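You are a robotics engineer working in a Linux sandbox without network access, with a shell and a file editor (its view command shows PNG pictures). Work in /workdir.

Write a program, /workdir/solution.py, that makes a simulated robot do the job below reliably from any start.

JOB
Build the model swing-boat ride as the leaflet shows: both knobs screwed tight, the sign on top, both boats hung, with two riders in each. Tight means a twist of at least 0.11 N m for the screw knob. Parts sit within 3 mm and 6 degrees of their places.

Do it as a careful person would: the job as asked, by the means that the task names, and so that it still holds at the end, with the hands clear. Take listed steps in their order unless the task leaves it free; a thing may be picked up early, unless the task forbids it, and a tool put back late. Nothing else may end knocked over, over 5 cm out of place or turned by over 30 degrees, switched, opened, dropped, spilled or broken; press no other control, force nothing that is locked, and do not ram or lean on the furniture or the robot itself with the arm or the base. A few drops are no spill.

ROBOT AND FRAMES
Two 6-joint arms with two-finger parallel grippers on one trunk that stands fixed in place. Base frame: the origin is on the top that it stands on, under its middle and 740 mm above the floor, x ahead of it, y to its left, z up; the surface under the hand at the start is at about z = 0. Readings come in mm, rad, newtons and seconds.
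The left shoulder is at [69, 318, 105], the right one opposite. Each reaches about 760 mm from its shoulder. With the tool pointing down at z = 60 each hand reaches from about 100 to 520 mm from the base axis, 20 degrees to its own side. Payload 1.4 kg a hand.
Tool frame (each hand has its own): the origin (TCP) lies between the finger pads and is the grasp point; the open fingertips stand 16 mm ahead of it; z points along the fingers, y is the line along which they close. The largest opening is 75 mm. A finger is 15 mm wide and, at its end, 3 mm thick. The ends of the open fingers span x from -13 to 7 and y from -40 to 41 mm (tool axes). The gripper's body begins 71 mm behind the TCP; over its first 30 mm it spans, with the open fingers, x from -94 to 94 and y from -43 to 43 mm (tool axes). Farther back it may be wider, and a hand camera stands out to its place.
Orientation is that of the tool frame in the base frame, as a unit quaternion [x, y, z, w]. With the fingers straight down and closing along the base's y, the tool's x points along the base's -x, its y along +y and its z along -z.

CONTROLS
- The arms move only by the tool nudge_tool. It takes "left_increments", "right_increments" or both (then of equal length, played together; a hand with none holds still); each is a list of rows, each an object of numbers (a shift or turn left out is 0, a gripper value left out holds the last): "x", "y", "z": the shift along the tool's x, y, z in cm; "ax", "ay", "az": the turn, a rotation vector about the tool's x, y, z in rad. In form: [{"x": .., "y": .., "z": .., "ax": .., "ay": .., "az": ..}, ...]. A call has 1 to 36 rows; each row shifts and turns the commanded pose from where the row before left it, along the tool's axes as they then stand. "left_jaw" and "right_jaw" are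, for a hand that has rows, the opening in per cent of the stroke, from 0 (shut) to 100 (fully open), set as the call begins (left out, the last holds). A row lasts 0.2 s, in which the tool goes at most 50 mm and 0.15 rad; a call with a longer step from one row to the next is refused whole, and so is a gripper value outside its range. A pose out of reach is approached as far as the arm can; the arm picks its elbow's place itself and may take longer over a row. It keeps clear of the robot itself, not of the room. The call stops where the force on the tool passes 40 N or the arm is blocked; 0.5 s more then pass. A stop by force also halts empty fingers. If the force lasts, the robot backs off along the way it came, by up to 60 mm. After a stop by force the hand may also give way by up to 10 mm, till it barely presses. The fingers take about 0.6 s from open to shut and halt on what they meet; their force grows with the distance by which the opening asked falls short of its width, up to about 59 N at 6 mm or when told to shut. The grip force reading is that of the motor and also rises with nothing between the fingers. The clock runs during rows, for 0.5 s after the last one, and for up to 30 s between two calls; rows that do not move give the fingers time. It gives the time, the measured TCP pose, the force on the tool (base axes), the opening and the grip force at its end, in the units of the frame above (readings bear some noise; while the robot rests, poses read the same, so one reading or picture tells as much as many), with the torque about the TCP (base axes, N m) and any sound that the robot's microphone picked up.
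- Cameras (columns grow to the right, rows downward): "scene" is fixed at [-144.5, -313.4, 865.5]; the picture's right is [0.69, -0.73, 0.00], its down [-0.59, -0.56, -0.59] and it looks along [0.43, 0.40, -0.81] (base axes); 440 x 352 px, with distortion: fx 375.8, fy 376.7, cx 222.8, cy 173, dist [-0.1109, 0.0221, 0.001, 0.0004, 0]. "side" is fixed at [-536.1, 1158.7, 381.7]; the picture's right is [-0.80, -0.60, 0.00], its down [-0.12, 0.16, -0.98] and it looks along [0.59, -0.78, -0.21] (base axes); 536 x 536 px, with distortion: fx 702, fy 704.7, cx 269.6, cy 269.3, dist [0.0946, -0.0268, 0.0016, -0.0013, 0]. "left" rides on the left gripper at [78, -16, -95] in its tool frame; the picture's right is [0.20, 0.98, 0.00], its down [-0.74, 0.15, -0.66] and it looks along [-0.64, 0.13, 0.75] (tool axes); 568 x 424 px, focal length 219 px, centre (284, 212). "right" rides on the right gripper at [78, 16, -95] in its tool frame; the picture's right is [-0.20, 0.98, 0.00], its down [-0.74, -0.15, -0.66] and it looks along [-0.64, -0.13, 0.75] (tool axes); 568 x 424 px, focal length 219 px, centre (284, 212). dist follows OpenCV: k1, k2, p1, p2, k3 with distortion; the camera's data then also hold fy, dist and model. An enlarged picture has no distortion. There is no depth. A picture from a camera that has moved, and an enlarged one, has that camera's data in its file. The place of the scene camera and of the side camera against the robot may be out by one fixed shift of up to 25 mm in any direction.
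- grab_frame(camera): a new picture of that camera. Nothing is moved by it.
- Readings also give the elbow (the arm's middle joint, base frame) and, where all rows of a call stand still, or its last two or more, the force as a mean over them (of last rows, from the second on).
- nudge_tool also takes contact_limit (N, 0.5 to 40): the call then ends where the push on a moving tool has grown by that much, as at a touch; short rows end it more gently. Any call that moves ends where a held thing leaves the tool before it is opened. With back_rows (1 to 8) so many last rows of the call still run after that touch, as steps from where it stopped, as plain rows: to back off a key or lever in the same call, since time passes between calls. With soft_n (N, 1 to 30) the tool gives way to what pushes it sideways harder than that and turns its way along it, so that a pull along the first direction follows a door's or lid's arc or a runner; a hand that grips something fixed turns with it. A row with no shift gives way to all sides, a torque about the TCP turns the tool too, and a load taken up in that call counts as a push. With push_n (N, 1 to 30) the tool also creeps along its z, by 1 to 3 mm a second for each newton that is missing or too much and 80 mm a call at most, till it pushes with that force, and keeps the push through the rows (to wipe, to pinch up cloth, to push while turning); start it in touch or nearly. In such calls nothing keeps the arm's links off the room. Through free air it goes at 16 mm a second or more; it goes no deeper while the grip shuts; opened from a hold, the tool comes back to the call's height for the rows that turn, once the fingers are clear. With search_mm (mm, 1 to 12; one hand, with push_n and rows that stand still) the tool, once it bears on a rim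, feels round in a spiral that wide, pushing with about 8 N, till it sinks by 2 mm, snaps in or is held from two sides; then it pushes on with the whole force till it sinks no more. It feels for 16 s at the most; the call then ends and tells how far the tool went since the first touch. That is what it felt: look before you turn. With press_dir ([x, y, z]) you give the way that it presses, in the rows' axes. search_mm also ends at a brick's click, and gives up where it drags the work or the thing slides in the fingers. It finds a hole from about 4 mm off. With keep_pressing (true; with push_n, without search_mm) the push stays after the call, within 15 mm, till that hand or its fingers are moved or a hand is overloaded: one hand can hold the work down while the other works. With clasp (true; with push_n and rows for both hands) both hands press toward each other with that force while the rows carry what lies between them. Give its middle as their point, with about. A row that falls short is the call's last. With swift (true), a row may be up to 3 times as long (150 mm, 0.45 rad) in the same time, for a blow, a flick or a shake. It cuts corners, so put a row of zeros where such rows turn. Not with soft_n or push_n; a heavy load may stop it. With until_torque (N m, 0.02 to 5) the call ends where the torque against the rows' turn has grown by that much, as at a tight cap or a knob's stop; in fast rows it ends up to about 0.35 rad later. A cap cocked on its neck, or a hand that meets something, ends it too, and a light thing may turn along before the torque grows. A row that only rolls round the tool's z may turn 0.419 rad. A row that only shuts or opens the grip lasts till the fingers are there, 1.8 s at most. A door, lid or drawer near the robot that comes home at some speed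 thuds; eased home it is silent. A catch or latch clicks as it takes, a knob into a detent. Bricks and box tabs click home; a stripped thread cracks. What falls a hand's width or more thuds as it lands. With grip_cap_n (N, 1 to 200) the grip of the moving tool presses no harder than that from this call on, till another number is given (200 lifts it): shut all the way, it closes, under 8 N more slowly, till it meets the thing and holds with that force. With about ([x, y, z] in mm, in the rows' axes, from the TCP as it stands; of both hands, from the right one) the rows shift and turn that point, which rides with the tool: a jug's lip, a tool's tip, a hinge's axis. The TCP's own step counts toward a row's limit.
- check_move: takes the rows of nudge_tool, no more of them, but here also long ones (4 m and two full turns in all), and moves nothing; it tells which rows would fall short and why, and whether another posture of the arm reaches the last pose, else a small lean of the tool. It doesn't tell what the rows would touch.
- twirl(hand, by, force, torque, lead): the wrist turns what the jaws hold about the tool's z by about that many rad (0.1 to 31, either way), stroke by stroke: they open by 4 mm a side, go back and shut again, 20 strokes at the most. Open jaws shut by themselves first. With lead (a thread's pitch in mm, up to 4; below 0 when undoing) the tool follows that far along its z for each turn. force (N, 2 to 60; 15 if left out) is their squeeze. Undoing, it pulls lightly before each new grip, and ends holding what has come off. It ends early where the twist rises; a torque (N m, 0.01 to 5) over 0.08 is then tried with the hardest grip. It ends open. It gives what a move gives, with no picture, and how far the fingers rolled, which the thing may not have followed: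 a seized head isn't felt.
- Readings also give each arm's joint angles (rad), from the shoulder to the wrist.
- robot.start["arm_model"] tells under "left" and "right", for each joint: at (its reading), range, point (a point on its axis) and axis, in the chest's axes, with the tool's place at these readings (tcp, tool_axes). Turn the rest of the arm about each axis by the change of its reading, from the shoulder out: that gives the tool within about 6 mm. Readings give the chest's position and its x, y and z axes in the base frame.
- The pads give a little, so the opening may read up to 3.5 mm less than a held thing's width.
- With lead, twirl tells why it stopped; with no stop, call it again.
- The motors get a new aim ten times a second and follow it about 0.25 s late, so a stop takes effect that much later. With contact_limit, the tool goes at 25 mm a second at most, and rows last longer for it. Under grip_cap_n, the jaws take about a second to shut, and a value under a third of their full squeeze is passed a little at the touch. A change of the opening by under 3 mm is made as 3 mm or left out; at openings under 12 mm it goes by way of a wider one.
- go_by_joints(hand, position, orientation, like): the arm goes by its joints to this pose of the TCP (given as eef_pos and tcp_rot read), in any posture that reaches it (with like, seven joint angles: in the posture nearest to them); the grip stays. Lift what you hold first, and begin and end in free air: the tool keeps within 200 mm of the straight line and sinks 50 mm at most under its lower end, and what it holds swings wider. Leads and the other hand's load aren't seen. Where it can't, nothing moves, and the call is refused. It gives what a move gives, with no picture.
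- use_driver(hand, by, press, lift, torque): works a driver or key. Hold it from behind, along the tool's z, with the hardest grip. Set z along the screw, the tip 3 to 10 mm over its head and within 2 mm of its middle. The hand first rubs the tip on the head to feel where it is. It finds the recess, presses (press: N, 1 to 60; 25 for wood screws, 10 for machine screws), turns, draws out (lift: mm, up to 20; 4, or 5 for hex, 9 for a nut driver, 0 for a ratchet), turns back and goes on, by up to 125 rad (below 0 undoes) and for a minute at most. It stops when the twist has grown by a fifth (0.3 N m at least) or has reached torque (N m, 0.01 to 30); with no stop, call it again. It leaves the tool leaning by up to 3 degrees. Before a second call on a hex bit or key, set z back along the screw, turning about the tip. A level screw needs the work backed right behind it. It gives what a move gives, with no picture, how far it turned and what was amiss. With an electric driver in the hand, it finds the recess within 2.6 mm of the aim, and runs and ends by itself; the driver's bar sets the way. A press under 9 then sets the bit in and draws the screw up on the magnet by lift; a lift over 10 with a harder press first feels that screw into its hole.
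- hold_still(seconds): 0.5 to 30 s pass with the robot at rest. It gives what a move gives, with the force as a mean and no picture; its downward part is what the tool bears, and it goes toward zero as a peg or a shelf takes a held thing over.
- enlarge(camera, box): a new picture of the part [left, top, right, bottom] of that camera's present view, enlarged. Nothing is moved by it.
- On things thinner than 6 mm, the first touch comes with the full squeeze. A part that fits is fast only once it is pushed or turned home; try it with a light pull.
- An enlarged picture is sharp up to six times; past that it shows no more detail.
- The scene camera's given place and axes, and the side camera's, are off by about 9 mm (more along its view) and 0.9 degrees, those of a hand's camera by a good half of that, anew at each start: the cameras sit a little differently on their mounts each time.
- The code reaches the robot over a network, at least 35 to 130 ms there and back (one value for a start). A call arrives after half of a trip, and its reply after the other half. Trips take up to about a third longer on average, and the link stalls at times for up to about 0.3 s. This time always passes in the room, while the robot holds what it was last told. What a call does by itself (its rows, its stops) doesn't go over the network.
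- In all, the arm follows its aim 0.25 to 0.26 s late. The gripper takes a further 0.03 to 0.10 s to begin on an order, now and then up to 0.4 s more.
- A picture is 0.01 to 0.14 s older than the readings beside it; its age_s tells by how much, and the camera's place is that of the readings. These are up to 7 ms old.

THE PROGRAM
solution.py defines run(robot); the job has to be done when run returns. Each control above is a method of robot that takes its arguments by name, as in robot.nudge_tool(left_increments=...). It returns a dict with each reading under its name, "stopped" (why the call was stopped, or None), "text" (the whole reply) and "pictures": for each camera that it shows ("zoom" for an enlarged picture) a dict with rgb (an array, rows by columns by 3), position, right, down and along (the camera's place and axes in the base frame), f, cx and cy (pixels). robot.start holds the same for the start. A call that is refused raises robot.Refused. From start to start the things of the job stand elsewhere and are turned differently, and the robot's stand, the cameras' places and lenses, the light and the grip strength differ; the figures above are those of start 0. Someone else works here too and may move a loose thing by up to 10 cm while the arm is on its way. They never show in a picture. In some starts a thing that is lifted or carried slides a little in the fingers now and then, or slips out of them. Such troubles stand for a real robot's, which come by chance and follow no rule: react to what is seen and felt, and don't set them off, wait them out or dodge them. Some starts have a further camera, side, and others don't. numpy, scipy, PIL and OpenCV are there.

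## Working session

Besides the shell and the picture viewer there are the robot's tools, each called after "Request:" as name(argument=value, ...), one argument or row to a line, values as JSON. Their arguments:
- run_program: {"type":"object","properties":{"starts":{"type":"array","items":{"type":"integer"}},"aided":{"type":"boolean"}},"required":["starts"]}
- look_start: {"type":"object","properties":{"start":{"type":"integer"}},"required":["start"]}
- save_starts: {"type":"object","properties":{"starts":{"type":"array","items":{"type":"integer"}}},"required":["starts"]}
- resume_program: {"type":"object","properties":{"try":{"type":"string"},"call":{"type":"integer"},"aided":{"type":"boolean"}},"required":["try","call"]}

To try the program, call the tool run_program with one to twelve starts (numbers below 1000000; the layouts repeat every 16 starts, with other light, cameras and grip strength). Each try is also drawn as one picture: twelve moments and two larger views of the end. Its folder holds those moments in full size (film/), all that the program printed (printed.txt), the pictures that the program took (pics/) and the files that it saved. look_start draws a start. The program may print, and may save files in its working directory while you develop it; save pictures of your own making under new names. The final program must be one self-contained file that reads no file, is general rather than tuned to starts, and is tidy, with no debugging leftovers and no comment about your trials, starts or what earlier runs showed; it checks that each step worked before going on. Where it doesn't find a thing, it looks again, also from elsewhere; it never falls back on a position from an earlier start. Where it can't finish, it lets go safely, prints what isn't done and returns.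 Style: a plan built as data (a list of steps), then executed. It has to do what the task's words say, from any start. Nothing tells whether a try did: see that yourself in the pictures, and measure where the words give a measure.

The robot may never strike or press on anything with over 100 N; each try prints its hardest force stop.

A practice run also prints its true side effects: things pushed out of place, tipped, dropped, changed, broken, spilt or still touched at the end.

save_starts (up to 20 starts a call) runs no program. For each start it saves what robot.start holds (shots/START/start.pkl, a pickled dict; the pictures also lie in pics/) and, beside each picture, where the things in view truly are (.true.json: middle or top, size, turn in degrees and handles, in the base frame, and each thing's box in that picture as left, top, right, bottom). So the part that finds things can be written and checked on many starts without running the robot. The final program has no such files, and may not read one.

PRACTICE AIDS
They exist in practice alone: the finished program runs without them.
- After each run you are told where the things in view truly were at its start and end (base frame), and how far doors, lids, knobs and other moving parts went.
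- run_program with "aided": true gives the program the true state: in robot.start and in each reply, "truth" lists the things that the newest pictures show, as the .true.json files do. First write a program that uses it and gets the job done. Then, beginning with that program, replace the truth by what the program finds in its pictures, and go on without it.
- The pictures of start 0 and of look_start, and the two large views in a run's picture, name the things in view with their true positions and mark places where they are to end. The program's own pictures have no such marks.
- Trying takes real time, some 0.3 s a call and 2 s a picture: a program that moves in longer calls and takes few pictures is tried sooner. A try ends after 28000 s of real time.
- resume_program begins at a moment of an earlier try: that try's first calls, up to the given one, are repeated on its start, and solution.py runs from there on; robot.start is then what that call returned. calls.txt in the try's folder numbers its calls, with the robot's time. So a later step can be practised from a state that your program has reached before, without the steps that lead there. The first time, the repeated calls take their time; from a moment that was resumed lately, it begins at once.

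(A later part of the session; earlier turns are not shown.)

```bash
cd /workdir/dev; cat p4_parts.py p5_track.py p8_act.py
```

```text
# ---------------------------------------------------------------- the kit and the gripper (mm)

BASE_TOP, BOARD_TOP = 22.0, 20.0
SLOT_X, TENON_DEPTH = 100.0, 14.0
SHOULDER, STUD_TOP, PITCH, BEAM_HALF = 135.0, 156.0, 1.0, 6.0
TAB_DEPTH, HANGER_X, PIVOT = 11.0, 50.0, 107.0
DECK, SEAT_Y, SEAT_DEPTH, RIDER_RADIUS = 21.8, 29.0, 12.0, 8.8
BEAM_AXIS = BASE_TOP + SHOULDER + BEAM_HALF
SIDES = (-1, 1)
LYING = shift(z=17.7) @ spin(Y, 96)


def mirrored(half_outline):
    return [(side * a, up) for side in SIDES for a, up in half_outline]


def kit_shapes():
    frame = [slab(mirrored([(56.3, 0), (52, 11.8)]), 0, 5.8, "red"),
             slab(mirrored([(14.3, 112), (11.8, SHOULDER)]), 0, 5.8, "red"),
             box((-5.8, 5.8), (-30, 30), (-TENON_DEPTH, 0), "tenon"),
             box((-3.7, 3.7), (-26, 26), (56.3, 64), "yellow"),
             lathe([(3, SHOULDER), (3, STUD_TOP - 1), (2, STUD_TOP)], "brass", count=12)]
    frame += [slab([(s * 52, 11.8), (s * 40.5, 11.8), (s * 2.8, 112), (s * 14.3, 112)], 0, 5.8, "red") for s in SIDES]
    beam = [box((-20, 20), (-9, 9), (-BEAM_HALF, BEAM_HALF), "yellow")]
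    beam += [box((s * 88.2, s * 112), (-11, 11), (-BEAM_HALF, BEAM_HALF), "yellow") for s in SIDES]
    beam += [lathe([(5, s * 20), (5, s * 88.2)], "yellow", 0) for s in SIDES]
    beam += [lathe([(7.8, s * x - 0.9), (7.8, s * x + 0.9)], "green", 0) for s in SIDES for x in (41.2, 59.2)]
    boat = [slab(mirrored([(28.2, 0), (43.9, 9), (49.1, DECK)]), 0, 14.8, "orange")]
    boat += [slab([(s * 43, DECK), (s * 49.1, DECK), (s * 51.8, 28.5)], 0, 14.8, "orange") for s in SIDES]
    boat += [slab(piece, 0, 3.8, "white") for piece in (
        [(-3, DECK), (3, DECK), (3, 48.7), (-3, 51.2)], [(3, 48.7), (-3, 51.2), (12, 71), (18.2, 69)],
        [(12, 71), (18.2, 69), (18.2, 103.5), (12, 103.5)],
        [(18.2, 103.5), (12, 103.5), (0, 117.2), (0, 135.4), (12.1, 131.4)],
        [(-17.9, 103.5), (-11, 103.5), (0, 117.2), (0, 135.4), (-12.1, 131.4)])]
    knob = [lathe([(12.9, 6.7), (13.1, 11.4), (13.1, 20.3), (10.1, 24.8)], "blue"),
            lathe([(10.1, 24.8), (5.5, 27.4), (1, 28.4)], "yellow"), lathe([(9, 0), (9, 6.7)], "brass")]
    rider = [lathe([(8.8, 0), (8.8, 12.2)], "blue"), lathe([(8.8, 12.2), (8.8, 14.2)], "belt"),
             lathe([(8.8, 14.2), (8.8, 19.4), (3.6, 23.5)], "blue"), lathe([(4, 23.5), (7, 28), (7, 33)], "skin"),
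             lathe([(7.5, 33), (7.5, 36), (4, 38.5), (1, 39)], "dark")]
    sign = [slab(mirrored([(34, 0), (34, 26), (17.9, 32.9)]) + [(0, 36)], 1, 3, "white"),
            box((-12, 12), (-3, 3), (-TAB_DEPTH, 0), "tenon")]
    return {
        "board": Shape([box((-120, 120), (-140, 140), (0, BOARD_TOP), "wood")]),
        "base": Shape([box((-125, 125), (-65, 65), (0, BASE_TOP), "lawn")],
                      [(0, oblong(6.35, 30.5) + [s * SLOT_X, 0], BASE_TOP) for s in SIDES]),
        "frame": Shape(frame),
        "beam": Shape(beam, [(0, oblong(12.6, 3.6), BEAM_HALF)]
                      + [(k + 1, circle(3.7, 16) + [s * SLOT_X, 0], BEAM_HALF) for k, s in enumerate(SIDES)]),
        "boat": Shape(boat, [(0, circle(9.5) + [0, s * SEAT_Y], DECK) for s in SIDES]),
        "knob": Shape(knob), "rider": Shape(rider), "sign": Shape(sign),
    }


def finger_shape(side):
    """One finger, its pad at y = 0. A cut gives z, then x, inner y and outer y at its two edges."""
    cuts = [(15.8, -3.9, 0, 2, 6.1, 0, 2.7), (12, -8.4, 0, 4.4, 6.4, -0.2, 3.5), (-10.6, -28.2, 0.7, 6.1, 6.4, 0.6, 7.4),
            (-23.7, -42, 1.6, 10.1, 6.7, 1.4, 12.4), (-46.6, -77.4, 5, 14, 6.8, 2.7, 21.9), (-55, -95, 5, 28, 7, 3, 27),
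            (-62, -95, 5, 28, 7, 3, 27)]
    rings = [[(x, side * y, cut[0]) for x, *ys in (cut[1:4], cut[4:]) for y in ys] for cut in cuts]
    return Shape([Solid(a + b, "finger" if a[0][2] > -40 else "steel") for a, b in zip(rings, rings[1:])], spacing=2)


def palm_shape():
    motor = Solid([(x - 44.5, y, z) for x, y in circle(33, 12) for z in (-87, -200)], "steel")
    return Shape([box((-94, 8), (-45, 45), (-90, -60), "steel"), motor,
                  box((-20, 65), (-25, 25), (-134, -112), "steel")], spacing=8)


def camera_shape():
    return Shape([box((-20, 20), (-20, 20), (-34, -1), "steel")], spacing=8)


# ---------------------------------------------------------------- what the robot believes

def adjoint(T):
    """Takes a small shift and turn in T's own axes to the same motion in the outer frame."""
    A = np.zeros((6, 6))
    A[:3, :3] = A[3:, 3:] = T[:3, :3]
    A[:3, 3:] = np.cross(T[:3, 3], T[:3, :3].T).T
    return A


def spread(x=0.0, y=0.0, z=0.0, about_x=0.0, about_y=0.0, about_z=0.0):
    """Standard deviations of a pose, given in mm and degrees."""
    return np.r_[x, y, z, np.radians([about_x, about_y, about_z])]


class Body:
    """Something that rides on a parent (or the table); its pose's error is six entries of the world's state."""

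    def __init__(self, world, kind, shape, parent, local, doubt):
        self.world, self.kind, self.shape, self.parent, self.local = world, kind, shape, parent, local
        self.slots, self.found, self.sightings = world.grow(doubt), True, 0
        world.bodies.append(self)

    @property
    def pose(self):
        own = self.local @ small(self.world.state[self.slots])
        return own if self.parent is None else self.parent.pose @ own

    def motions(self):
        """How each entry of the state moves this body."""
        G = np.zeros((6, len(self.world.state))) if self.parent is None else self.parent.motions()
        G[:, self.slots] += adjoint(self.pose)
        return G

    def loosen(self, doubt, frame=None):
        """Adds doubt, given in the axes of a frame (the body's own if left out)."""
        A = np.diag(doubt) if frame is None else adjoint(inverse(self.pose) @ frame) * doubt
        self.world.doubt[self.slots, self.slots] += A @ A.T

    def put(self, parent, T, doubt, frame=None):
        """From now on the body rides on this parent; it stands at T."""
        self.parent, self.local = parent, T if parent is None else inverse(parent.pose) @ T
        self.world.doubt[self.slots, :] = self.world.doubt[:, self.slots] = 0
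        self.loosen(doubt, frame)

    def carrier(self):
        """The arm that this body moves with, if any."""
        return self.parent and self.parent.carrier()


class World:
    """Poses of all things and the errors of both arms, kept in one Kalman filter."""

    def __init__(self):
        self.state, self.doubt, self.bodies = np.zeros(0), np.zeros((0, 0)), []

    def grow(self, doubt):
        slots = slice(len(self.state), len(self.state) + len(doubt))
        self.state, self.doubt = np.r_[self.state, np.zeros(len(doubt))], np.pad(self.doubt, (0, len(doubt)))
        self.doubt[slots, slots] = np.diag(np.square(doubt))
        return slots

    def save(self):
        return self.state.copy(), self.doubt.copy(), [(body.parent, body.local, body.found) for body in self.bodies]

    def restore(self, saved):
        self.state, self.doubt = saved[0].copy(), saved[1].copy()
        for body, standing in zip(self.bodies, saved[2]):
            body.parent, body.local, body.found = standing

    def scene(self, camera):
        view = inverse(camera)
        return [(body.shape, view @ body.pose) for body in self.bodies if body.shape and body.found]

    def levers(self, picture, body, points, normals):
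        """Edge points in the picture, and how far each moves along its normal for a small motion of the body."""
        C, points = picture.camera.pose, apply(body.pose, points)
        seen = apply(inverse(C), points)
        push = np.c_[normals, -np.sum(normals * seen[:, :2], 1) / seen[:, 2]] * picture.f / seen[:, 2:] @ C[:3, :3].T
        return picture.project(seen), np.c_[push, np.cross(points, push)], picture.f / seen[:, 2]

    def anchor(self, picture, body, T, blur):
        """Moves the state so that the body shows in the picture as one at T now would, within the blur (mm)."""
        corners = np.repeat(list(itertools.product(*zip(body.shape.low, body.shape.high))), 2, axis=0)
        normals, prior = np.tile(np.eye(2), (8, 1)), self.state.copy()
        wanted = picture.project(apply(inverse(picture.camera.pose) @ T, corners))
        for _ in range(3):
            pixels, levers, scale = self.levers(picture, body, corners, normals)
            H = levers @ (body.motions() - picture.camera.motions())
            gain = self.doubt @ H.T @ np.linalg.inv(H @ self.doubt @ H.T + np.diag((2 * blur * scale) ** 2))
            self.state = prior + gain @ (np.sum((wanted - pixels) * normals, 1) + H @ (self.state - prior))
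        self.doubt = self.doubt - gain @ H @ self.doubt

    def fit(self, pictures, bodies):
        """Moves the state till the bodies' outlines lie on the pictures' edges; gives each body's match."""
        prior, doubt, match = self.state.copy(), self.doubt, {}
        reaches, outlines = {}, {}
        for stage in range(7):
            scenes = {picture: self.scene(picture.camera.pose) for picture in pictures}
            sightings, last = [], stage > 0
            for picture, body in itertools.product(pictures, bodies):
                key = picture, body
                if reaches.get(key, np.inf) > 7:
                    outlines[key] = outline(picture, body.shape, inverse(picture.camera.pose) @ body.pose, scenes[picture])
                index, normals = outlines[key]
                if len(index) < 8:
                    reaches[key] = 8 if stage < 2 else 0
                    continue
                G = body.motions() - picture.camera.motions()
                pixels, levers, scale = self.levers(picture, body, body.shape.points[index], normals)
                wander = np.sqrt(np.percentile(np.sum(levers @ (G @ doubt @ G.T) * levers, 1), 80))
                reach = int(np.clip(max(3 * wander + 1, 0.4 * reaches.get(key, 0)), 3, 45))
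                reaches[key], last = reach, last and reach <= max(4, 0.8 * scale.mean())
                if reach > 1.2 * body.shape.radius * scale.mean():
                    continue
                colours = np.array([solid.colour for solid in body.shape.solids])[body.shape.owner[index]]
                offsets, clear = find_edges(picture, pixels, normals, colours, body.shape.rim[index], reach)
                noise = np.hypot(max(0.4, reach / 7), 0.2 * scale)
                weight = clear * (clear > 0.25) * min(1, 30 / len(index)) / noise ** 2
                sightings.append((picture, body, index, normals, pixels + offsets[:, None] * normals, weight, noise, clear))
            for _ in range(3):
                information, pull, match = np.zeros_like(doubt), np.zeros_like(prior), {}
                for picture, body, index, normals, edges, weight, noise, clear in sightings:
                    G = body.motions() - picture.camera.motions()
                    pixels, levers, scale = self.levers(picture, body, body.shape.points[index], normals)
                    miss = np.sum((edges - pixels) * normals, 1)
                    trust = weight / (1 + (miss / (2 * noise)) ** 2)
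                    swelling = trust / (trust.sum() + 1 / (0.3 ** 2 + (0.2 * scale.mean()) ** 2))
                    weighted = (levers - swelling @ levers).T * trust
                    information += G.T @ (weighted @ levers) @ G
                    pull += G.T @ (weighted @ miss)
                    close = (clear > 0.25) & (abs(miss) < np.maximum(1.2, 0.7 * scale))
                    match[body] = np.add(match.get(body, (0, 0)), (close.sum(), len(close)))
                doubt = np.linalg.solve(np.eye(len(prior)) + self.doubt @ information, self.doubt)
                self.state = prior + doubt @ (pull + information @ (self.state - prior))
            if last:
                break
        self.doubt = (doubt + doubt.T) / 2
        for body in self.bodies:
            body.local = body.local @ small(self.state[body.slots])
            self.state[body.slots] = 0
        return {body: good / count for body, (good, count) in match.items()}


# ---------------------------------------------------------------- moving and looking

FULL_GRIP = 200
STANDING = spread(1, 1, 0.05, 0.02, 0.02, 1)


class Hands:
    """The robot's controls, wrapped so that every reply and picture goes into the world's state."""

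    def __init__(self, robot):
        self.robot, self.world, self.shapes = robot, World(), kit_shapes()
        self.left, self.right = self.arms = [Arm(self.world, name, robot.start) for name in ("left", "right")]
        for kind, count in KIT.items():
            for _ in range(count):
                Body(self.world, kind, self.shapes[kind], None, np.eye(4), spread()).found = False
        self.elbow_room, self.surveyed = 15, False
        self.base = next(body for body in self.world.bodies if body.kind == "base")
        self.fixtures = [(Shape([box((-400, 900), (-1100, 1100), (-50, 0), "")], spacing=300), np.eye(4))]

    def things(self, *kinds):
        return [body for body in self.world.bodies if body.found and body.kind in (kinds or self.shapes)]

    def missing(self):
        return [body for body in self.world.bodies if not body.found]

    def other(self, arm):
        return self.arms[arm is self.arms[0]]

    def space(self, arm, skip=(), parked=False):
        return Space(arm, self.other(arm), self.fixtures, skip, parked)

    def call(self, control, **arguments):
        try:
            reply = getattr(self.robot, control)(**arguments)
        except self.robot.Refused as refusal:
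            for arm in self.arms:
                arm.command = arm.aim = arm.q
            raise Setback(f"a move was refused: {refusal}") from refusal
        for arm in self.arms:
            arm.read(reply)
        return reply

    def send(self, arm, commands, **options):
        """Leads the arm's command through these joint angles, a row each."""
        rows = arm.rows(commands)
        for first in range(0, len(rows), 36):
            reply = self.call("nudge_tool", **{arm.name + "_increments": rows[first:first + 36]}, **options)
            if reply["stopped"] or any("out of reach" in key for key in reply):
                arm.command = arm.aim = arm.q
                self.elbow_room = min(self.elbow_room + 20 * ("other arm" in reply["text"]), 52)
                raise Setback(f"the {arm.name} arm stopped: {reply['stopped'] or 'out of reach'}")
        arm.aim = arm.q

    def follow(self, arm, postures, pace=30.0, free=True):
        """Goes through the postures at about `pace` mm a row; each joint's command leads by its friction."""
        commands, here, aim = [], arm.q, arm.q if free else arm.aim
        for q in postures:
            rates = [arm.kin.jacobian(p) @ (q - aim) for p in (aim, q, (aim + q) / 2)]
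            far = max(max(np.linalg.norm(rate[:3]), 300 * np.linalg.norm(rate[3:])) for rate in rates)
            step = q - here
            way = np.sign(step) * (abs(step) > 0.001)
            commands += list(np.linspace(aim, q, int(far / pace) + 2)[1:] + way * arm.band)
            here = aim = q
        self.send(arm, commands)
        arm.aim, short = aim, (arm.command - way * arm.band - arm.q) * (abs(step) > 0.002)
        if free and abs(short).max() > 0.03:
            arm.command = arm.command - short
        elif free:
            arm.command = arm.command - 0.4 * short
            arm.band = np.clip(arm.band + 0.1 * short * way * (abs(step) > 0.01), 0.3 * FRICTION, 2 * FRICTION)

    def glide(self, arm, T, pace=6.0, free=True):
        """Takes the tool straight to a pose nearby."""
        start, step = arm.pose, gap(arm.pose, T)
        count = int(max(np.linalg.norm(step[:3]) / 15, np.linalg.norm(step[3:]) / 0.1)) + 1
        self.follow(arm, [arm.joints_near(between(start, T, (k + 1) / count)) for k in range(count)], pace, free)

    def between_arms(self, arm, q):
        """The room left between the two arms if this one takes a posture."""
        other = self.other(arm)
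        return between_balls(*arm.berth(q), *other.berth(other.q))

    def separate(self):
        """Where the arms stand too close together, draws one of them back the way that parts them best."""
        ways = [50 * unit(np.array(way)) for way in itertools.product((-1, 0, 1), repeat=3) if any(way)]
        for passed_over in (0, 0, 1, 2, 4, 8):
            if self.between_arms(self.left, self.left.q) > 5:
                return
            moves = [(arm, arm.joints_for(pose(way) @ arm.pose)) for arm in self.arms for way in ways]
            moves = sorted((move for move in moves if move[1] is not None), key=lambda move: -self.between_arms(*move))
            free = ((arm, q) for arm, q in moves if self.space(arm, parked=True).passable(arm.q, q, arm.width, 2))
            for arm, q in itertools.islice(free, passed_over, passed_over + 1):
                with contextlib.suppress(Setback):
                    self.follow(arm, [q], 12)

    def travel(self, arm, T):
        self.separate()
        goal = arm.joints_for(T)
        if arm.kin.room(goal) < 0.015:
            raise Setback(f"the {arm.name} arm can't reach there")
        route = self.space(arm).route(goal, arm.width)
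        before = ([arm.q] + route)[-2]
        near = 45 / max(abs(goal - before) @ arm.levers(goal), 45)
        if near < 1 or len(route) > 1:
            self.follow(arm, route[:-1] + [goal + (before - goal) * min(near, 0.9)])
        self.follow(arm, [goal], 12)

    def jaw(self, arm, opening, cap=FULL_GRIP):
        self.send(arm, [arm.command], grip_cap_n=cap, **{arm.name + "_jaw": float(np.clip(100 * opening / STROKE, 0, 100))})

    def view(self, arm):
        arm.viewed = arm.pose
        return Picture(self.robot.grab_frame(camera=arm.name)["pictures"][arm.name], arm.camera)

    def zoom(self, arm, point, radius):
        """An enlarged picture of a ball round a point."""
        seen, size = apply(inverse(arm.camera.pose), point), arm.lens.size
        half = size / size[1] * np.clip(radius * arm.lens.f / max(seen[2], 40), size[1] / 12, 150)
        middle = np.clip(arm.lens.project(seen), half, size - half)
        frame = np.r_[middle - half, middle + half].round().astype(int).tolist()
        return Picture(self.robot.enlarge(camera=arm.name, box=frame)["pictures"]["zoom"], arm.camera)

    def study(self, pictures, extra=()):
        """Updates the world from pictures; gives how well each thing in view matched."""
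        return self.world.fit(pictures, self.things() + list(extra))
```

```bash
cd /workdir/dev; cat p8a_find.py p8b_scout.py
```

```text
# ---------------------------------------------------------------- finding things

KIT = {"base": 1, "board": 2, "frame": 2, "beam": 1, "boat": 2, "knob": 2, "rider": 4, "sign": 1}
# Kind: search step (mm), step and span of its turn (degrees), the colour that gives it away.
SEARCH = {"base": (8, 5, 180, "lawn"), "board": (10, 5, 180, "wood"), "frame": (4, 8, 180, "red"),
          "beam": (4, 3, 180, "yellow"), "boat": (4, 8, 180, "orange"), "knob": (3, 360, 360, "blue"),
          "sign": (3, 10, 180, "white"), "rider": (2.5, 360, 360, "blue")}
FLAT = "base", "board"
SURE = 0.58, 0.72
AREA = (60, 560), (-440, 760)


def grid(step, area=AREA):
    return np.stack(np.meshgrid(*(np.arange(low, high, step) for low, high in area)), -1).reshape(-1, 2)


class Skin:
    """Points spread evenly over a shape's coloured faces, with their normals and colours."""

    def __init__(self, shape):
        count = 900 if shape.radius > 130 else 260
        solids = [solid for solid in shape.solids if solid.colour in COLOURS]
        triangles = np.vstack([solid.triangles for solid in solids])
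        areas = np.linalg.norm(np.cross(triangles[:, 1] - triangles[:, 0], triangles[:, 2] - triangles[:, 0]), axis=1)
        pick = np.searchsorted(np.cumsum(areas) / areas.sum(), (np.arange(count) + 0.5) / count)
        a, b = np.sqrt(np.arange(count) * 0.7549 % 1), np.arange(count) * 0.5698 % 1
        points = np.einsum("nk,nkj->nj", np.c_[1 - a, a * (1 - b), a * b], triangles[pick])
        normals = np.vstack([solid.normals for solid in solids])[pick]
        colours = np.concatenate([[solid.colour] * len(solid.triangles) for solid in solids])[pick]
        bare = np.all([solid.depth(points + 0.3 * normals) > 0 for solid in shape.solids], axis=0)
        self.points, self.normals, self.colours = points[bare], normals[bare], colours[bare]


def shadow(picture, scene):
    """Marks the pixels that the shapes cover."""
    covered = np.zeros(picture.size[::-1], np.uint8)
    for shape, T in scene:
        for solid in shape.solids:
            corners = apply(T, solid.corners)
            if corners[:, 2].max() > 20:
                pixels = picture.project(np.maximum(corners, [-np.inf, -np.inf, 8]))
                cv2.fillConvexPoly(covered, cv2.convexHull(pixels.round().astype(np.int32)), 1)
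    return covered


def floor_points(picture, height):
    """Where each pixel's ray meets a level plane (far away where it doesn't)."""
    C = picture.camera.pose
    rays = picture.rays(grid(1, [(0, size) for size in picture.size])) @ C[:3, :3].T
    return (C[:3, 3] + rays * (height - C[2, 3]) / np.minimum(rays[:, 2:], -1e-3)).reshape(*picture.size[::-1], 3)


class Evidence:
    """What one picture's colours say for and against a kind of thing standing somewhere."""

    def __init__(self, picture, shape, covering, boards):
        self.picture, self.skin, self.radius, self.view = picture, Skin(shape), shape.radius, inverse(picture.camera.pose)
        self.names, self.layers = np.unique(self.skin.colours, return_inverse=True)
        cover, wood = (shadow(picture, [(body.shape, self.view @ body.pose) for body in bodies]) for bodies in (covering, boards))
        levels = [cv2.morphologyEx(likeness(picture.rgb, name), cv2.MORPH_CLOSE, np.ones((5, 5))) for name in self.names]
        levels = np.array([cv2.GaussianBlur(level, (0, 0), 1.0) for level in levels])
        telling = np.array([wood | (name != "white") for name in self.names]) * (1 - cover)
        worth = 0.6 * levels + 1.4 * np.max(levels * telling, axis=0) - 0.8 + 1e-4
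        self.worth = np.pad(worth * telling, ((0, 0), (1, 1), (1, 1)))

    def read(self, points, layers):
        """Above 0 for each point that has its colour, below 0 if not; 0 where the picture tells nothing."""
        seen = apply(self.view, points)
        pixels = np.clip(self.picture.project(seen) + 1.5, 0, self.picture.size + 1).astype(int)
        return self.worth[layers, pixels[..., 1], pixels[..., 0]] * (seen[..., 2] > 30)

    def weigh(self, spots, T):
        """For the thing at T, shifted to each spot: its matching area, that as a share, and the share in view."""
        points, normals = apply(T, self.skin.points), self.skin.normals @ T[:3, :3].T
        facing = np.maximum(unit(self.picture.camera.pose[:3, 3] - spots - points.mean(0)) @ normals.T, 0)
        used = facing.max(0) > 0
        facing, worth = facing[:, used], self.read(spots[:, None] + points[used], self.layers[used])
        matching, whole = np.sum(facing * worth, 1), facing.sum(1)
        return matching, matching / whole, np.sum(facing * (worth != 0), 1) / whole

    def best(self, spots, poses):
        """Up to three places, well apart, at which one of the poses matches; the best first."""
        matching, share, shown = np.transpose([self.weigh(spots, T) for T in poses], (1, 0, 2))
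        matching[(share < 0.35 * shown) | (shown < 0.55)] = 0
        for _ in range(3):
            way, k = np.unravel_index(matching.argmax(), matching.shape)
            if matching[way, k] > 0:
                yield pose(spots[k]) @ poses[way]
            matching[:, np.linalg.norm(spots - spots[k], axis=1) < 0.7 * self.radius] = 0


class Finder(Hands):
    """Finds the kit's things in the hands' pictures."""

    def calibrate(self, picture, arm):
        """Learns a camera's colour cast from the grey table, and from the fingers in its first picture where it sits."""
        spots, rgb = floor_points(picture, 0)[..., :2], picture.rgb
        table = np.all((spots > np.array(AREA)[:, 0]) & (spots < np.array(AREA)[:, 1] - [100, 0]), axis=2)
        table &= (np.ptp(rgb, axis=2) < 0.33 * rgb.max(2)) & (rgb.max(2) > 0.35) & (rgb.max(2) < 0.9)
        if table.sum() > 2000:
            gains = np.clip(GREY / np.median(rgb[table] / rgb[table][:, 1:2], axis=0), 0.8, 1.25).astype(np.float32)
            arm.camera.gains, picture.rgb, arm.lens.rgb = arm.camera.gains * gains, rgb * gains, arm.lens.rgb * gains
        start, fits = self.world.save(), []
        for ahead in (-12, 0, 12, 20):
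            self.world.restore(start)
            arm.camera.local = arm.camera.local @ shift(z=ahead)
            fits.append((sum(self.world.fit([arm.lens], arm.fingers).values()), self.world.save()))
        self.world.restore(max(fits, key=lambda fit: fit[0])[1])

    def floor(self, spots):
        """Height of what a thing would stand on at each spot (x, y)."""
        heights = np.zeros(len(spots))
        for body in self.things(*FLAT):
            local = apply(inverse(body.pose), np.c_[spots, heights])
            heights[np.all(abs(local[:, :2]) < body.shape.high[:2], axis=1)] = body.shape.high[2]
        return heights

    def evidence(self, picture, body):
        covering = [other for other in self.world.bodies if other.shape and other.found and other is not body
                    and (other.kind not in FLAT or other.kind == body.kind)]
        return Evidence(picture, body.shape, covering, self.things(*FLAT))

    def guesses(self, picture, body, area):
        """Poses at which a thing would cover patches of its own colours; a boat that was seen before may also lie."""
        shape, (step, turn_step, span, telltale) = body.shape, SEARCH[body.kind]
        evidence, spots = self.evidence(picture, body), grid(step, area)
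        spots = np.c_[spots, self.floor(spots) * (body.kind not in FLAT)]
        if body.kind not in FLAT:
            spots = spots[np.linalg.norm(spots - picture.camera.pose[:3, 3], axis=1) < 2.5 * picture.f]
            spots = spots[(spots[:, 2] > 0) | (len(self.things("board")) == KIT["board"])]
        middle = next(solid for solid in shape.solids if solid.colour == telltale).middle
        rests = [(shift(z=14) if body.kind == "beam" else np.eye(4), span)]
        if body.kind == "boat" and self.surveyed:
            rests.append((LYING, 360))
        for rest, span in rests:
            rest = pose(-apply(rest, middle) * [1, 1, 0]) @ rest
            near = np.c_[circle(4, 4), np.zeros(4)] + apply(rest, middle)
            likely = spots[evidence.read(spots[:, None] + near, list(evidence.names).index(telltale)).max(1) > 0]
            if len(likely):
                yield from evidence.best(likely, [spin(Z, yaw) @ rest for yaw in range(-180, span - 180, turn_step)])

    def adopt(self, picture, body, guess, least, anew=True):
        """Tries a thing at a guessed pose; it stays there if its outline then matches the picture's edges this well."""
        world, start, fits = self.world, self.world.save(), []
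        if anew and any(apart(other.shape, other.pose, body.shape, shift(z=6) @ guess, 5) < -4 for other in self.things()
                        if other is not body and (other.kind in FLAT) == (body.kind in FLAT)):
            return False
        natural = body.pose if body.found or self.surveyed else spin(Z, -90)
        height, tilt = (6, 7) if lean(guess) > 35 else (3 if body.kind == "beam" else 0.05, 0.02)
        ways = sorted((guess, guess @ spin(Z, 180)), key=lambda T: -T[:3, 0] @ natural[:3, 0])
        for T in ways if body.kind == "boat" else ways[:1]:
            if anew:
                body.put(None, T, spread(60, 60, height, tilt, tilt, 15), pose(T[:3, 3]))
            body.found = True
            world.anchor(picture, body, T, SEARCH[body.kind][0] * (1 if body.kind in FLAT else 0.6))
            fits.append((world.fit([picture], [body]).get(body, 0), world.save()))
            world.restore(start)
        match, fitted = fits[-1] if fits[-1][0] > fits[0][0] + 0.1 else fits[0]
        world.restore(fitted if match > least else start)
        if match > least:
            body.sightings = 1
        return match > least

    def discover(self, picture, kinds):
        """Looks through a picture for the things of these kinds that are not yet found."""
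        for kind in kinds:
            for body in [body for body in self.world.bodies if body.kind == kind and not body.found]:
                if not any(self.adopt(picture, body, T, SURE[kind in FLAT]) for T in self.guesses(picture, body, AREA)):
                    break

    def confirm(self, picture, body, match):
        """Where a thing matched poorly, seeks it round its place; it counts as lost if its colours are gone from there."""
        if fallen(body) and self.adopt(picture, body, body.pose, max(SURE[0], match + 0.1)):
            return
        if match > SURE[body.kind in FLAT] - 0.1:
            body.sightings += 1
            return
        _, (share,), (shown,) = self.evidence(picture, body).weigh(np.zeros((1, 3)), body.pose)
        if shown < 0.6 or np.linalg.norm((inverse(picture.camera.pose) @ body.pose)[:3, 3]) > 2.3 * picture.f:
            return
        area = np.clip(body.pose[:2, 3:] + [-125, 125], *np.array(AREA).T[..., None])
        least = max(SURE[body.kind in FLAT], match + 0.15)
        if not any(self.adopt(picture, body, T, least) for T in self.guesses(picture, body, area)):
            body.found = share > -0.15 * shown and (match > 0.3 or body.sightings > 1)


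# ---------------------------------------------------------------- choosing where to look from

STANCES = (190, 205, 15), (250, 215, 20), (220, 290, 35)
POSTS = (220, 230, 30), (290, 190, 30), (300, 270, 30), (370, 160, 30), (380, 240, 30)


class Scout(Finder):
    """Takes the hands' cameras to where they show the most."""

    def rise(self, _):
        """Lifts both hands from where they start, and tips their cameras toward the table."""
        for arm in self.arms:
            T = arm.pose
            across = np.cross(unit((T[:3, 3] - arm.kin.points[0]) * [1, 1, 0]), Z)
            if T[2, 3] < 180:
                self.follow(arm, [arm.joints_near(pose(T[:3, 3] + Z * up, turn(across * np.radians(tilt)) @ T[:3, :3]))
                                  for up, tilt in ((20, 0), (50, 8), (80, 18), (115, 30))], 15)

    def park(self, arm):
        self.travel(arm, arm.parked)

    def make_way(self, arm, poses):
        """Parks the other arm if it stands near any of these tool poses."""
        if min(self.between_arms(arm, arm.joints_near(T)) for T in poses) < self.elbow_room:
            self.park(self.other(arm))

    def sight(self, arm, points):
        """How well (0 to 1) the hand's camera shows each point."""
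        C = arm.camera.pose
        seen = apply(inverse(C), points)
        distance = np.linalg.norm(seen, axis=1)
        clear = arm.lens.holds(arm.lens.project(seen), 22) & (seen[:, 2] > 30)
        clear[clear] = cast(unit(seen[clear]), self.world.scene(C))[0] > distance[clear] - 6
        return clear * np.minimum(350 / distance, 1) ** 2

    def vantages(self, arm, worth, stances):
        """Free poses round the arm's own base, each with what its view is worth, the best first."""
        space, rated = self.space(arm), []
        for azimuth, stance, roll in itertools.product(range(-60, 76, 15), stances, (0, -35, 35, -70, 70)):
            T = arm.posted(azimuth, *stance, roll)
            q = arm.joints_for(T)
            if arm.kin.room(q) > 0.04:
                with arm.supposing(q):
                    rated.append((worth(arm) * (1 - abs(roll) / 700), T, q))
        rated.sort(key=lambda entry: -entry[0])
        return ((value, T) for value, T, q in rated if space.room(q, arm.width, 17) >= 16)

    def views(self, arms, interest, most):
        """Yields an arm and its picture from one vantage after another; interest rates spots (x, y) on the table."""
        cells, visited = grid(30), []
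        points, fresh = np.c_[cells, np.full(len(cells), BASE_TOP + 3)], np.ones(len(cells))
        for _ in range(most):
            weights = interest(cells) * fresh
            wanted = weights > 0
            worth = lambda arm: self.sight(arm, points[wanted]) @ weights[wanted]
            offers = [(value, T, arm) for arm in arms for value, T in itertools.islice(
                (offer for offer in self.vantages(arm, worth, STANCES)
                 if all(np.linalg.norm(gap(offer[1], old) * [1, 1, 1, 150, 150, 150]) > 80 for old in visited)), 1)]
            if not offers:
                return
            _, T, arm = max(offers, key=lambda offer: offer[0])
            visited.append(T)
            self.travel(arm, T)
            fresh *= 1 - 0.75 * self.sight(arm, points)
            yield arm, self.view(arm)

    def post(self, poses, point, radius):
        """Takes the right hand's camera to where it will show the left hand's work at these poses from another side."""
        left, right = self.arms
        postures = [left.joints_near(T) for T in poses]
        centres, radii = (np.concatenate(parts) for parts in zip(*map(left.berth, postures)))
        with left.supposing(postures[0]):
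            edges = np.vstack([apply(body.pose, body.shape.points) for body in self.things()])
            edges = edges[np.linalg.norm(edges - point, axis=1) < radius]
            edges, own = edges[::len(edges) // 50 + 1], unit(point - left.camera.pose[:3, 3])

            def worth(arm):
                if between_balls(centres, radii, *arm.berth(arm.q)) < self.elbow_room:
                    return -1.0
                return self.sight(arm, edges).mean() * np.linalg.norm(np.cross(own, unit(point - arm.camera.pose[:3, 3])))

            present = worth(right)
            best, T = next(self.vantages(right, worth, POSTS), (0, right.parked))
        if present < 0.8 * best:
            self.travel(right, T)

    def cover(self, bodies, cells, margin=10):
        """Which spots lie under or beside these things."""
        near = np.zeros(len(cells), bool)
        for body in bodies:
            local = apply(inverse(body.pose), np.c_[cells, np.zeros(len(cells))])[:, :2]
            near |= np.all(abs(local) < body.shape.high[:2] + margin, axis=1)
        return near

    def interest(self, cells):
        """Where a look may help: at things seen only once, and wherever a missing thing could be."""
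        weights = 3.0 * self.cover([body for body in self.things() if body.sightings < 2], cells, 25)
        if len(self.things("board")) < KIT["board"]:
            weights += 0.5 * ~self.cover(self.things(*FLAT), cells) * (abs(cells[:, 0] - 310) < 170)
        for body in self.missing():
            last_seen = np.linalg.norm(cells - body.pose[:2, 3], axis=1) < 110
            weights += (0.05 + (last_seen if body.sightings else self.cover(self.things("board"), cells))) / len(self.missing())
        return weights

    def scan(self, picture, extra=()):
        """Follows the known things in a picture, mends those that don't match, finds new ones; gives the first matches."""
        match = self.study([picture], extra)
        for body in self.things():
            if body in match and body.parent is None:
                self.confirm(picture, body, match[body])
        self.discover(picture, KIT)
        return match

    def search(self, most):
        """Looks from one place after another, till every thing has been seen twice."""
        for arm, picture in self.views(self.arms, self.interest, most):
            self.scan(picture, arm.fingers)
            if sum(body.sightings > 1 for body in self.things()) == sum(KIT.values()):
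                break

    def survey(self, _):
        """Learns both arms' errors on the base, then finds every thing of the kit."""
        left, right, base = self.left, self.right, self.base
        self.fixtures[1:] = [(Shape([box((200, 900), (-500, 900), (0, 175), "")], spacing=100), np.eye(4))]
        midway = lambda cells: np.exp(-np.sum(((cells - [280, 180]) / [130, 170]) ** 2, 1))
        on_base = lambda cells: self.cover([base], cells, 25)
        for arm, interest in ((left, midway), (right, on_base)):
            for count, (_, picture) in enumerate(self.views([arm], interest, 6)):
                if count == 0:
                    self.calibrate(picture, arm)
                if any(self.adopt(picture, base, T, 0.72, arm is left) for T in self.guesses(picture, base, AREA)):
                    break
            else:
                raise Setback(f"the {arm.name} camera does not find the base")
            for _, picture in self.views([left], on_base, 2) if arm is left else [(arm, picture)]:
                self.scan(picture, arm.fingers)
        self.search(14)
        if len(self.things("board")) < KIT["board"]:
            raise Setback("the boards with the parts are not found")
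        far = max(apply(board.pose, board.shape.corners)[:, 0].max() for board in self.things("board"))
        self.fixtures[-1] = Shape([box((0, 100), (-180, 600), (0, 300), "")], spacing=100), shift(far + 10) @ spin(Y, 25)
        self.surveyed = True
```

```bash
cd /workdir/dev; cat p9_steps.py
```

```text
# ---------------------------------------------------------------- handling the parts

IN_HAND = spread(0.8, 0.3, 0.8, 0.5, 0.6, 0.5)
CREEP = spread(0.8, 0.12, 0.8, 0.25, 0.7, 0.25)
SLID = spread(2.5, 0.2, 2.5, 0.5, 3.5, 0.5)
TURNS = {"frame": (0, 180), "beam": (0, 180), "sign": (0,), "boat": (0,), "knob": ALL_ROUND, "rider": ALL_ROUND}
EVERY_WAY = 0, 45, -45, 90, -90, 135, -135, 180
SEEN, GONE = 0.35, 0.12


def upright(T, height):
    return shift(*T[:2, 3], height) @ spin(Z, heading(T))


class Handler(Scout):
    """Picks things up and lets them go."""

    def look(self, arms, point, radius):
        """Looks closely at a spot; a camera that has moved far also takes in its whole view."""
        pictures = [self.view(arm) for arm in arms if np.linalg.norm(gap(arm.viewed, arm.pose) * [1, 1, 1, 200, 200, 200]) > 25]
        return self.study(pictures + [self.zoom(arm, point, radius) for arm in arms])

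    def watch(self, point, radius, shaken=0.0, slide=CREEP):
        """Looks with both hands at a spot, after a move in which the held thing may have slid or touched."""
        arm = self.left
        if arm.held:
            arm.held.loosen(slide * (0.5 + 2 * shaken), arm.pose)
        if shaken:
            arm.forget(0.2 * shaken)
            self.base.loosen(STANDING * shaken)
        match = self.look(self.arms, point, radius)
        if arm.held and arm.held.kind != "rider" and match.get(arm.held, 1) < SEEN:
            self.regain(arm)
        return match

    def regain(self, arm):
        """Finds the held thing again after it has swivelled between the pads."""
        thing, world, fits = arm.held, self.world, []
        pictures = [self.view(each) for each in self.arms]
        pictures += [self.zoom(each, apply(thing.pose, thing.shape.middle), thing.shape.radius + 15) for each in self.arms]
        start, pads = world.save(), arm.pose @ shift(z=8)
        for angle in sorted(range(-40, 41, 8), key=abs):
            world.restore(start)
            thing.put(arm, pads @ spin(Y, angle) @ inverse(pads) @ thing.pose, SLID, pads)
            fits.append((world.fit(pictures, [thing]).get(thing, 0), world.save()))
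            if fits[-1][0] > 2 * SEEN:
                break
        match, fitted = max(fits, key=lambda fit: fit[0])
        world.restore(fitted if match > SEEN else start)
        if match <= SEEN:
            raise Setback(f"the {thing.kind} is not seen in the hand")

    def ends(self, arm, thing, stations, kind=None):
        """The merit of each grip with which the arm can have the thing at the stations and let go at the first."""
        space, merits = self.space(arm, [thing], True), {}
        for grip in grips_for(HOLDS[kind or thing.kind]):
            merit = space.merit([T @ grip.pose for T in stations], [grip.release] + [grip.width] * (len(stations) - 1), 1.0)
            if merit is not None:
                merits[grip.hold, grip.azimuth, grip.tilt] = merit
        return merits

    def choose(self, arm, thing, T, ends):
        """The best grip for taking the thing from the pose T to one of the ends; None if there is none."""
        space, rated = self.space(arm, [thing], True), {}
        for grip in grips_for(dict.fromkeys(hold for hold, _, _ in ends)):
            keys = [(grip.hold, (grip.azimuth + turned) % 360, grip.tilt) for turned in TURNS[thing.kind]]
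            if any(key in ends for key in keys):
                merit = space.merit([shift(z=up) @ T @ grip.pose for up in (0, grip.hover)], [grip.opening] * 2, 1.0)
                if merit is not None:
                    rated[grip] = merit + grip.merit + max(ends[key] for key in keys if key in ends)
        return max(rated, key=rated.get, default=None)

    def turned(self, arm, stations):
        """The turn about its own axis in which the held thing is best brought to the stations."""
        space, rated = self.space(arm, [arm.held], True), {}
        for width in (arm.grip.release, arm.width):
            for turned in TURNS[arm.held.kind]:
                poses = [T @ spin(Z, turned) @ inverse(arm.held.local) for T in stations]
                merit = space.merit(poses, [width] + [arm.width] * (len(poses) - 1), 0.4)
                if merit is not None:
                    rated[turned] = merit
            if rated:
                return spin(Z, max(rated, key=rated.get))
        raise Setback(f"the {arm.held.kind} can't be brought to its place as it is held")

    def check(self, arm, thing, planned):
        """Makes sure, in the hand's whole view, that a thing still stands about where it was planned for."""
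        picture = self.view(arm)
        if self.scan(picture).get(thing, 1) < GONE and self.study([picture]).get(thing, 1) < GONE:
            thing.found = False
        turns_matter = len(TURNS.get(thing.kind, ())) < 3
        if not thing.found or np.linalg.norm(gap(planned, thing.pose) * [1, 1, 1, 60, 60, 60 * turns_matter]) > 18:
            raise Setback(f"the {thing.kind} is not where it was")

    def reach(self, arm, thing, grip):
        """Brings the open fingers round the thing from above, making sure that it is still there."""
        over = lambda height: shift(z=height) @ thing.pose @ grip.pose
        hover, planned = grip.hover, thing.pose
        self.make_way(arm, [over(hover), over(0)])
        if arm.width > grip.opening + 4:
            self.jaw(arm, grip.opening)
        self.travel(arm, over(hover))
        self.jaw(arm, grip.opening)
        self.check(arm, thing, planned)
        for height, lower in ((hover, hover / 3), (hover / 3, 0), (0, 0)):
            if self.look([arm], apply(thing.pose, grip.point), 40).get(thing, 0) < SEEN:
                self.check(arm, thing, planned)
            if np.linalg.norm(gap(arm.pose, over(height))[:3]) > (4 if height else 1.5):
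                self.glide(arm, over(height))
            if height:
                self.glide(arm, over(lower))

    def grasp(self, arm, thing, grip):
        self.reach(arm, thing, grip)
        self.jaw(arm, 0)
        if not grip.width - 4 < arm.width < grip.width + 2:
            self.jaw(arm, grip.opening)
            thing.found = False
            raise Setback(f"the fingers missed the {thing.kind}")
        off = apply(inverse(arm.pose) @ thing.pose, grip.point)[1]
        thing.put(arm, arm.pose @ shift(y=-off) @ inverse(arm.pose) @ thing.pose, IN_HAND, arm.pose)
        arm.held, arm.grip = thing, grip

    def pick(self, arm, thing, grip):
        self.grasp(arm, thing, grip)
        space, lifts = self.space(arm), [shift(z=grip.hover * part) @ arm.pose for part in (1, 0.5, 0.2)]
        self.glide(arm, max(lifts, key=lambda T: space.hand_room(T, arm.width, 0.5)), 4)
        thing.loosen(SLID * 0.6, arm.pose)
        self.look([arm], apply(thing.pose, thing.shape.middle), thing.shape.radius)

    def carry(self, arm, T, pace=6.0, free=True):
        """Takes the held thing straight to a pose nearby."""
        self.glide(arm, T @ inverse(arm.held.local), pace, free)

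    def lean_to(self, arm, *poses, pace=2.5):
        """Aims the held thing at these poses in turn; it stays behind where it meets something."""
        self.follow(arm, [arm.joints_near(T @ inverse(arm.held.local)) for T in poses], pace, False)

    def settle(self, arm, T, point, tolerance, tries=5):
        """Brings the held thing to a pose, till its point is within the tolerance (mm across, mm up, degrees turned)."""
        for _ in range(tries):
            miss = apply(arm.held.pose, point) - apply(T, point)
            turned = np.degrees(gap(T, arm.held.pose)[5])
            if np.all(abs(np.r_[np.linalg.norm(miss[:2]), miss[2], turned]) < tolerance):
                break
            self.carry(arm, T)

    def stir(self, arm, T, force, sway, twist):
        """Pushes the held thing down toward a pose while it sways (mm) and twists (degrees) less and less."""
        lead, commands = arm.lead(-force * Z, T[:3, 3]), []
        for row in range(30):
            size, phase = min(1, (row + 1) / 3, (29 - row) / 12), 2 * np.pi * row
            stirred = T @ shift(size * sway * np.sin(phase / 7), size * sway * np.sin(phase / 9.5))
            q = arm.joints_near(stirred @ spin(Z, size * twist * np.sin(phase / 8.2)) @ inverse(arm.held.local))
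            commands.append(q + lead * min(1, (row + 2) / 18))
        self.send(arm, commands)

    def let_go(self, arm, parent, T, doubt):
        """Stops pushing and opens the fingers; the thing is then taken to stand at T, on this parent."""
        self.send(arm, [(arm.command + arm.q) / 2, arm.q])
        arm.held.put(parent, T, doubt)
        arm.held = None
        self.jaw(arm, arm.grip.release)

    def withdraw(self, arm):
        """Takes the open fingers clear of what they stand round."""
        space, T = self.space(arm), arm.pose

        def worth(end):
            rooms = [space.room(arm.joints_for(between(T, end, k / 4)), arm.width, 14) for k in range(1, 5)]
            return 3 * min(rooms) + sum(rooms) - 10 * np.linalg.norm(gap(T, end)[3:])

        self.glide(arm, max((shift(z=up) @ T @ shift(z=-back) @ spin(Y, -tilt)
                             for up, back in ((0, 38), (18, 26), (30, 12), (38, 0), (-8, 38)) for tilt in (0, 8, 16, -8)),
                            key=worth))

    def free_spots(self, thing, arms, stride=1, turns=(0,), rest=np.eye(4)):
        """Poses at which a thing can rest by itself, those that lie best for these arms first."""
        cells, corners = grid(20, ((160, 500), AREA[1])), apply(rest, thing.shape.corners)
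        rest = pose(-np.r_[apply(rest, thing.shape.middle)[:2], corners[:, 2].min()]) @ rest
        outward = [cells - arm.kin.points[0, :2] for arm in arms]
        cost = sum((np.linalg.norm(way, axis=1) - 380) ** 2 for way in outward)
        plain = min(self.things("board"), key=lambda board: board.pose[1, 3])
        others = [(body.shape, body.pose) for body in self.things() if body not in (thing, plain)] + self.fixtures[1:]
        for k, turned in itertools.product(np.argsort(cost)[::stride], turns):
            facing = np.degrees(np.mean([np.arctan2(*way[k, ::-1]) for way in outward]))
            T = shift(*cells[k]) @ spin(Z, facing - 90 + turned) @ rest
            footprint = apply(T, thing.shape.corners)[:, :2] + circle(6, 4)[:, None]
            floors = self.floor(footprint.reshape(-1, 2))
            T = shift(z=floors[0]) @ T
            if np.ptp(floors) == 0 and all(apart(*other, thing.shape, T, 40) >= 40 for other in others):
                yield T

    def stand(self, arm, T):
        """Sets the held thing down at a pose."""
        thing, T = arm.held, T @ self.turned(arm, [T, shift(z=25) @ T])
        self.make_way(arm, [T @ inverse(thing.local)])
        self.travel(arm, shift(z=25) @ T @ inverse(thing.local))
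        thing.loosen(SLID, arm.pose)
        for height in (7, -1.5):
            self.look([arm], T[:3, 3] + 15 * Z, 60)
            self.carry(arm, shift(z=height) @ T, 3, height > 0)
        if fallen(thing):
            self.let_go(arm, None, thing.pose, spread(2, 2, 2, 3, 3, 3))
        else:
            self.let_go(arm, None, upright(thing.pose, T[2, 3]), STANDING * 2.5)
        self.withdraw(arm)
        self.scan(self.view(arm))

    def put_down(self, arm):
        for T in itertools.islice(self.free_spots(arm.held, [arm], 3, EVERY_WAY), 120):
            with contextlib.suppress(Setback):
                if arm.held:
                    self.stand(arm, T)

    def abandon(self, arm):
        """Lowers the held thing where it is till it touches something, and lets it go."""
        height = apply(arm.held.pose, arm.held.shape.corners)[:, 2].min()
        with contextlib.suppress(Setback):
            self.send(arm, [arm.joints_near(shift(z=-height * k / 8) @ arm.pose) for k in range(1, 9)], contact_limit=12)
        self.let_go(arm, None, arm.held.pose, STANDING)
        self.withdraw(arm)

    def transfer(self, arm, thing, spots):
        """The arm sets a thing down at the first of these poses that it can; tells whether there was one."""
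        kind = "fallen boat" if fallen(thing) else thing.kind
        for T in spots if self.ends(arm, thing, [thing.pose], kind) else ():
            grip = self.choose(arm, thing, thing.pose, self.ends(arm, thing, [T, shift(z=25) @ T], kind))
            if grip:
                self.pick(arm, thing, grip)
                self.stand(arm, T)
                return True
        return False

    def relay(self, thing, ends):
        """Stands a thing where the left hand can take it; a fallen boat may first have to be brought into the open."""
        spots = lambda count, *options: itertools.islice(self.free_spots(thing, self.arms, *options), count)
        handy = lambda T: self.choose(self.left, thing, T, ends)
        stages = [filter(handy, spots(40)), filter(handy, spots(160, 5, EVERY_WAY))]
        if fallen(thing):
            stages += [spots(160, 5, EVERY_WAY), spots(80, 5, EVERY_WAY, LYING @ spin(Z, 180 * (thing.pose[2, 0] > 0)))]
        return any(self.transfer(arm, thing, poses)
                   for stage in stages for arm, poses in zip(self.arms[::-1], itertools.tee(stage)))

    def fetch(self, kind, stations):
        """The left hand takes a loose thing of this kind so that it can bring it to the stations."""
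        loose = sorted((thing for thing in self.things(kind) if thing.parent is None),
                       key=lambda thing: np.linalg.norm(gap(thing.pose, stations[0])[:3]))
        if not loose:
            raise Setback(f"no loose {kind} is found")
        ends = self.ends(self.left, loose[0], stations)
        if not ends:
            raise Setback(f"the place of the {kind} is out of reach")
        for _ in range(4):
            loose = [thing for thing in loose if thing.found]
            if any(self.relay(thing, ends) for thing in loose if fallen(thing)):
                continue
            for thing in loose:
                grip = self.choose(self.left, thing, thing.pose, ends)
                if grip:
                    return self.pick(self.left, thing, grip)
            if not any(self.relay(thing, ends) for thing in loose if not fallen(thing)):
                break
        raise Setback(f"no hand can take the {kind}")
```

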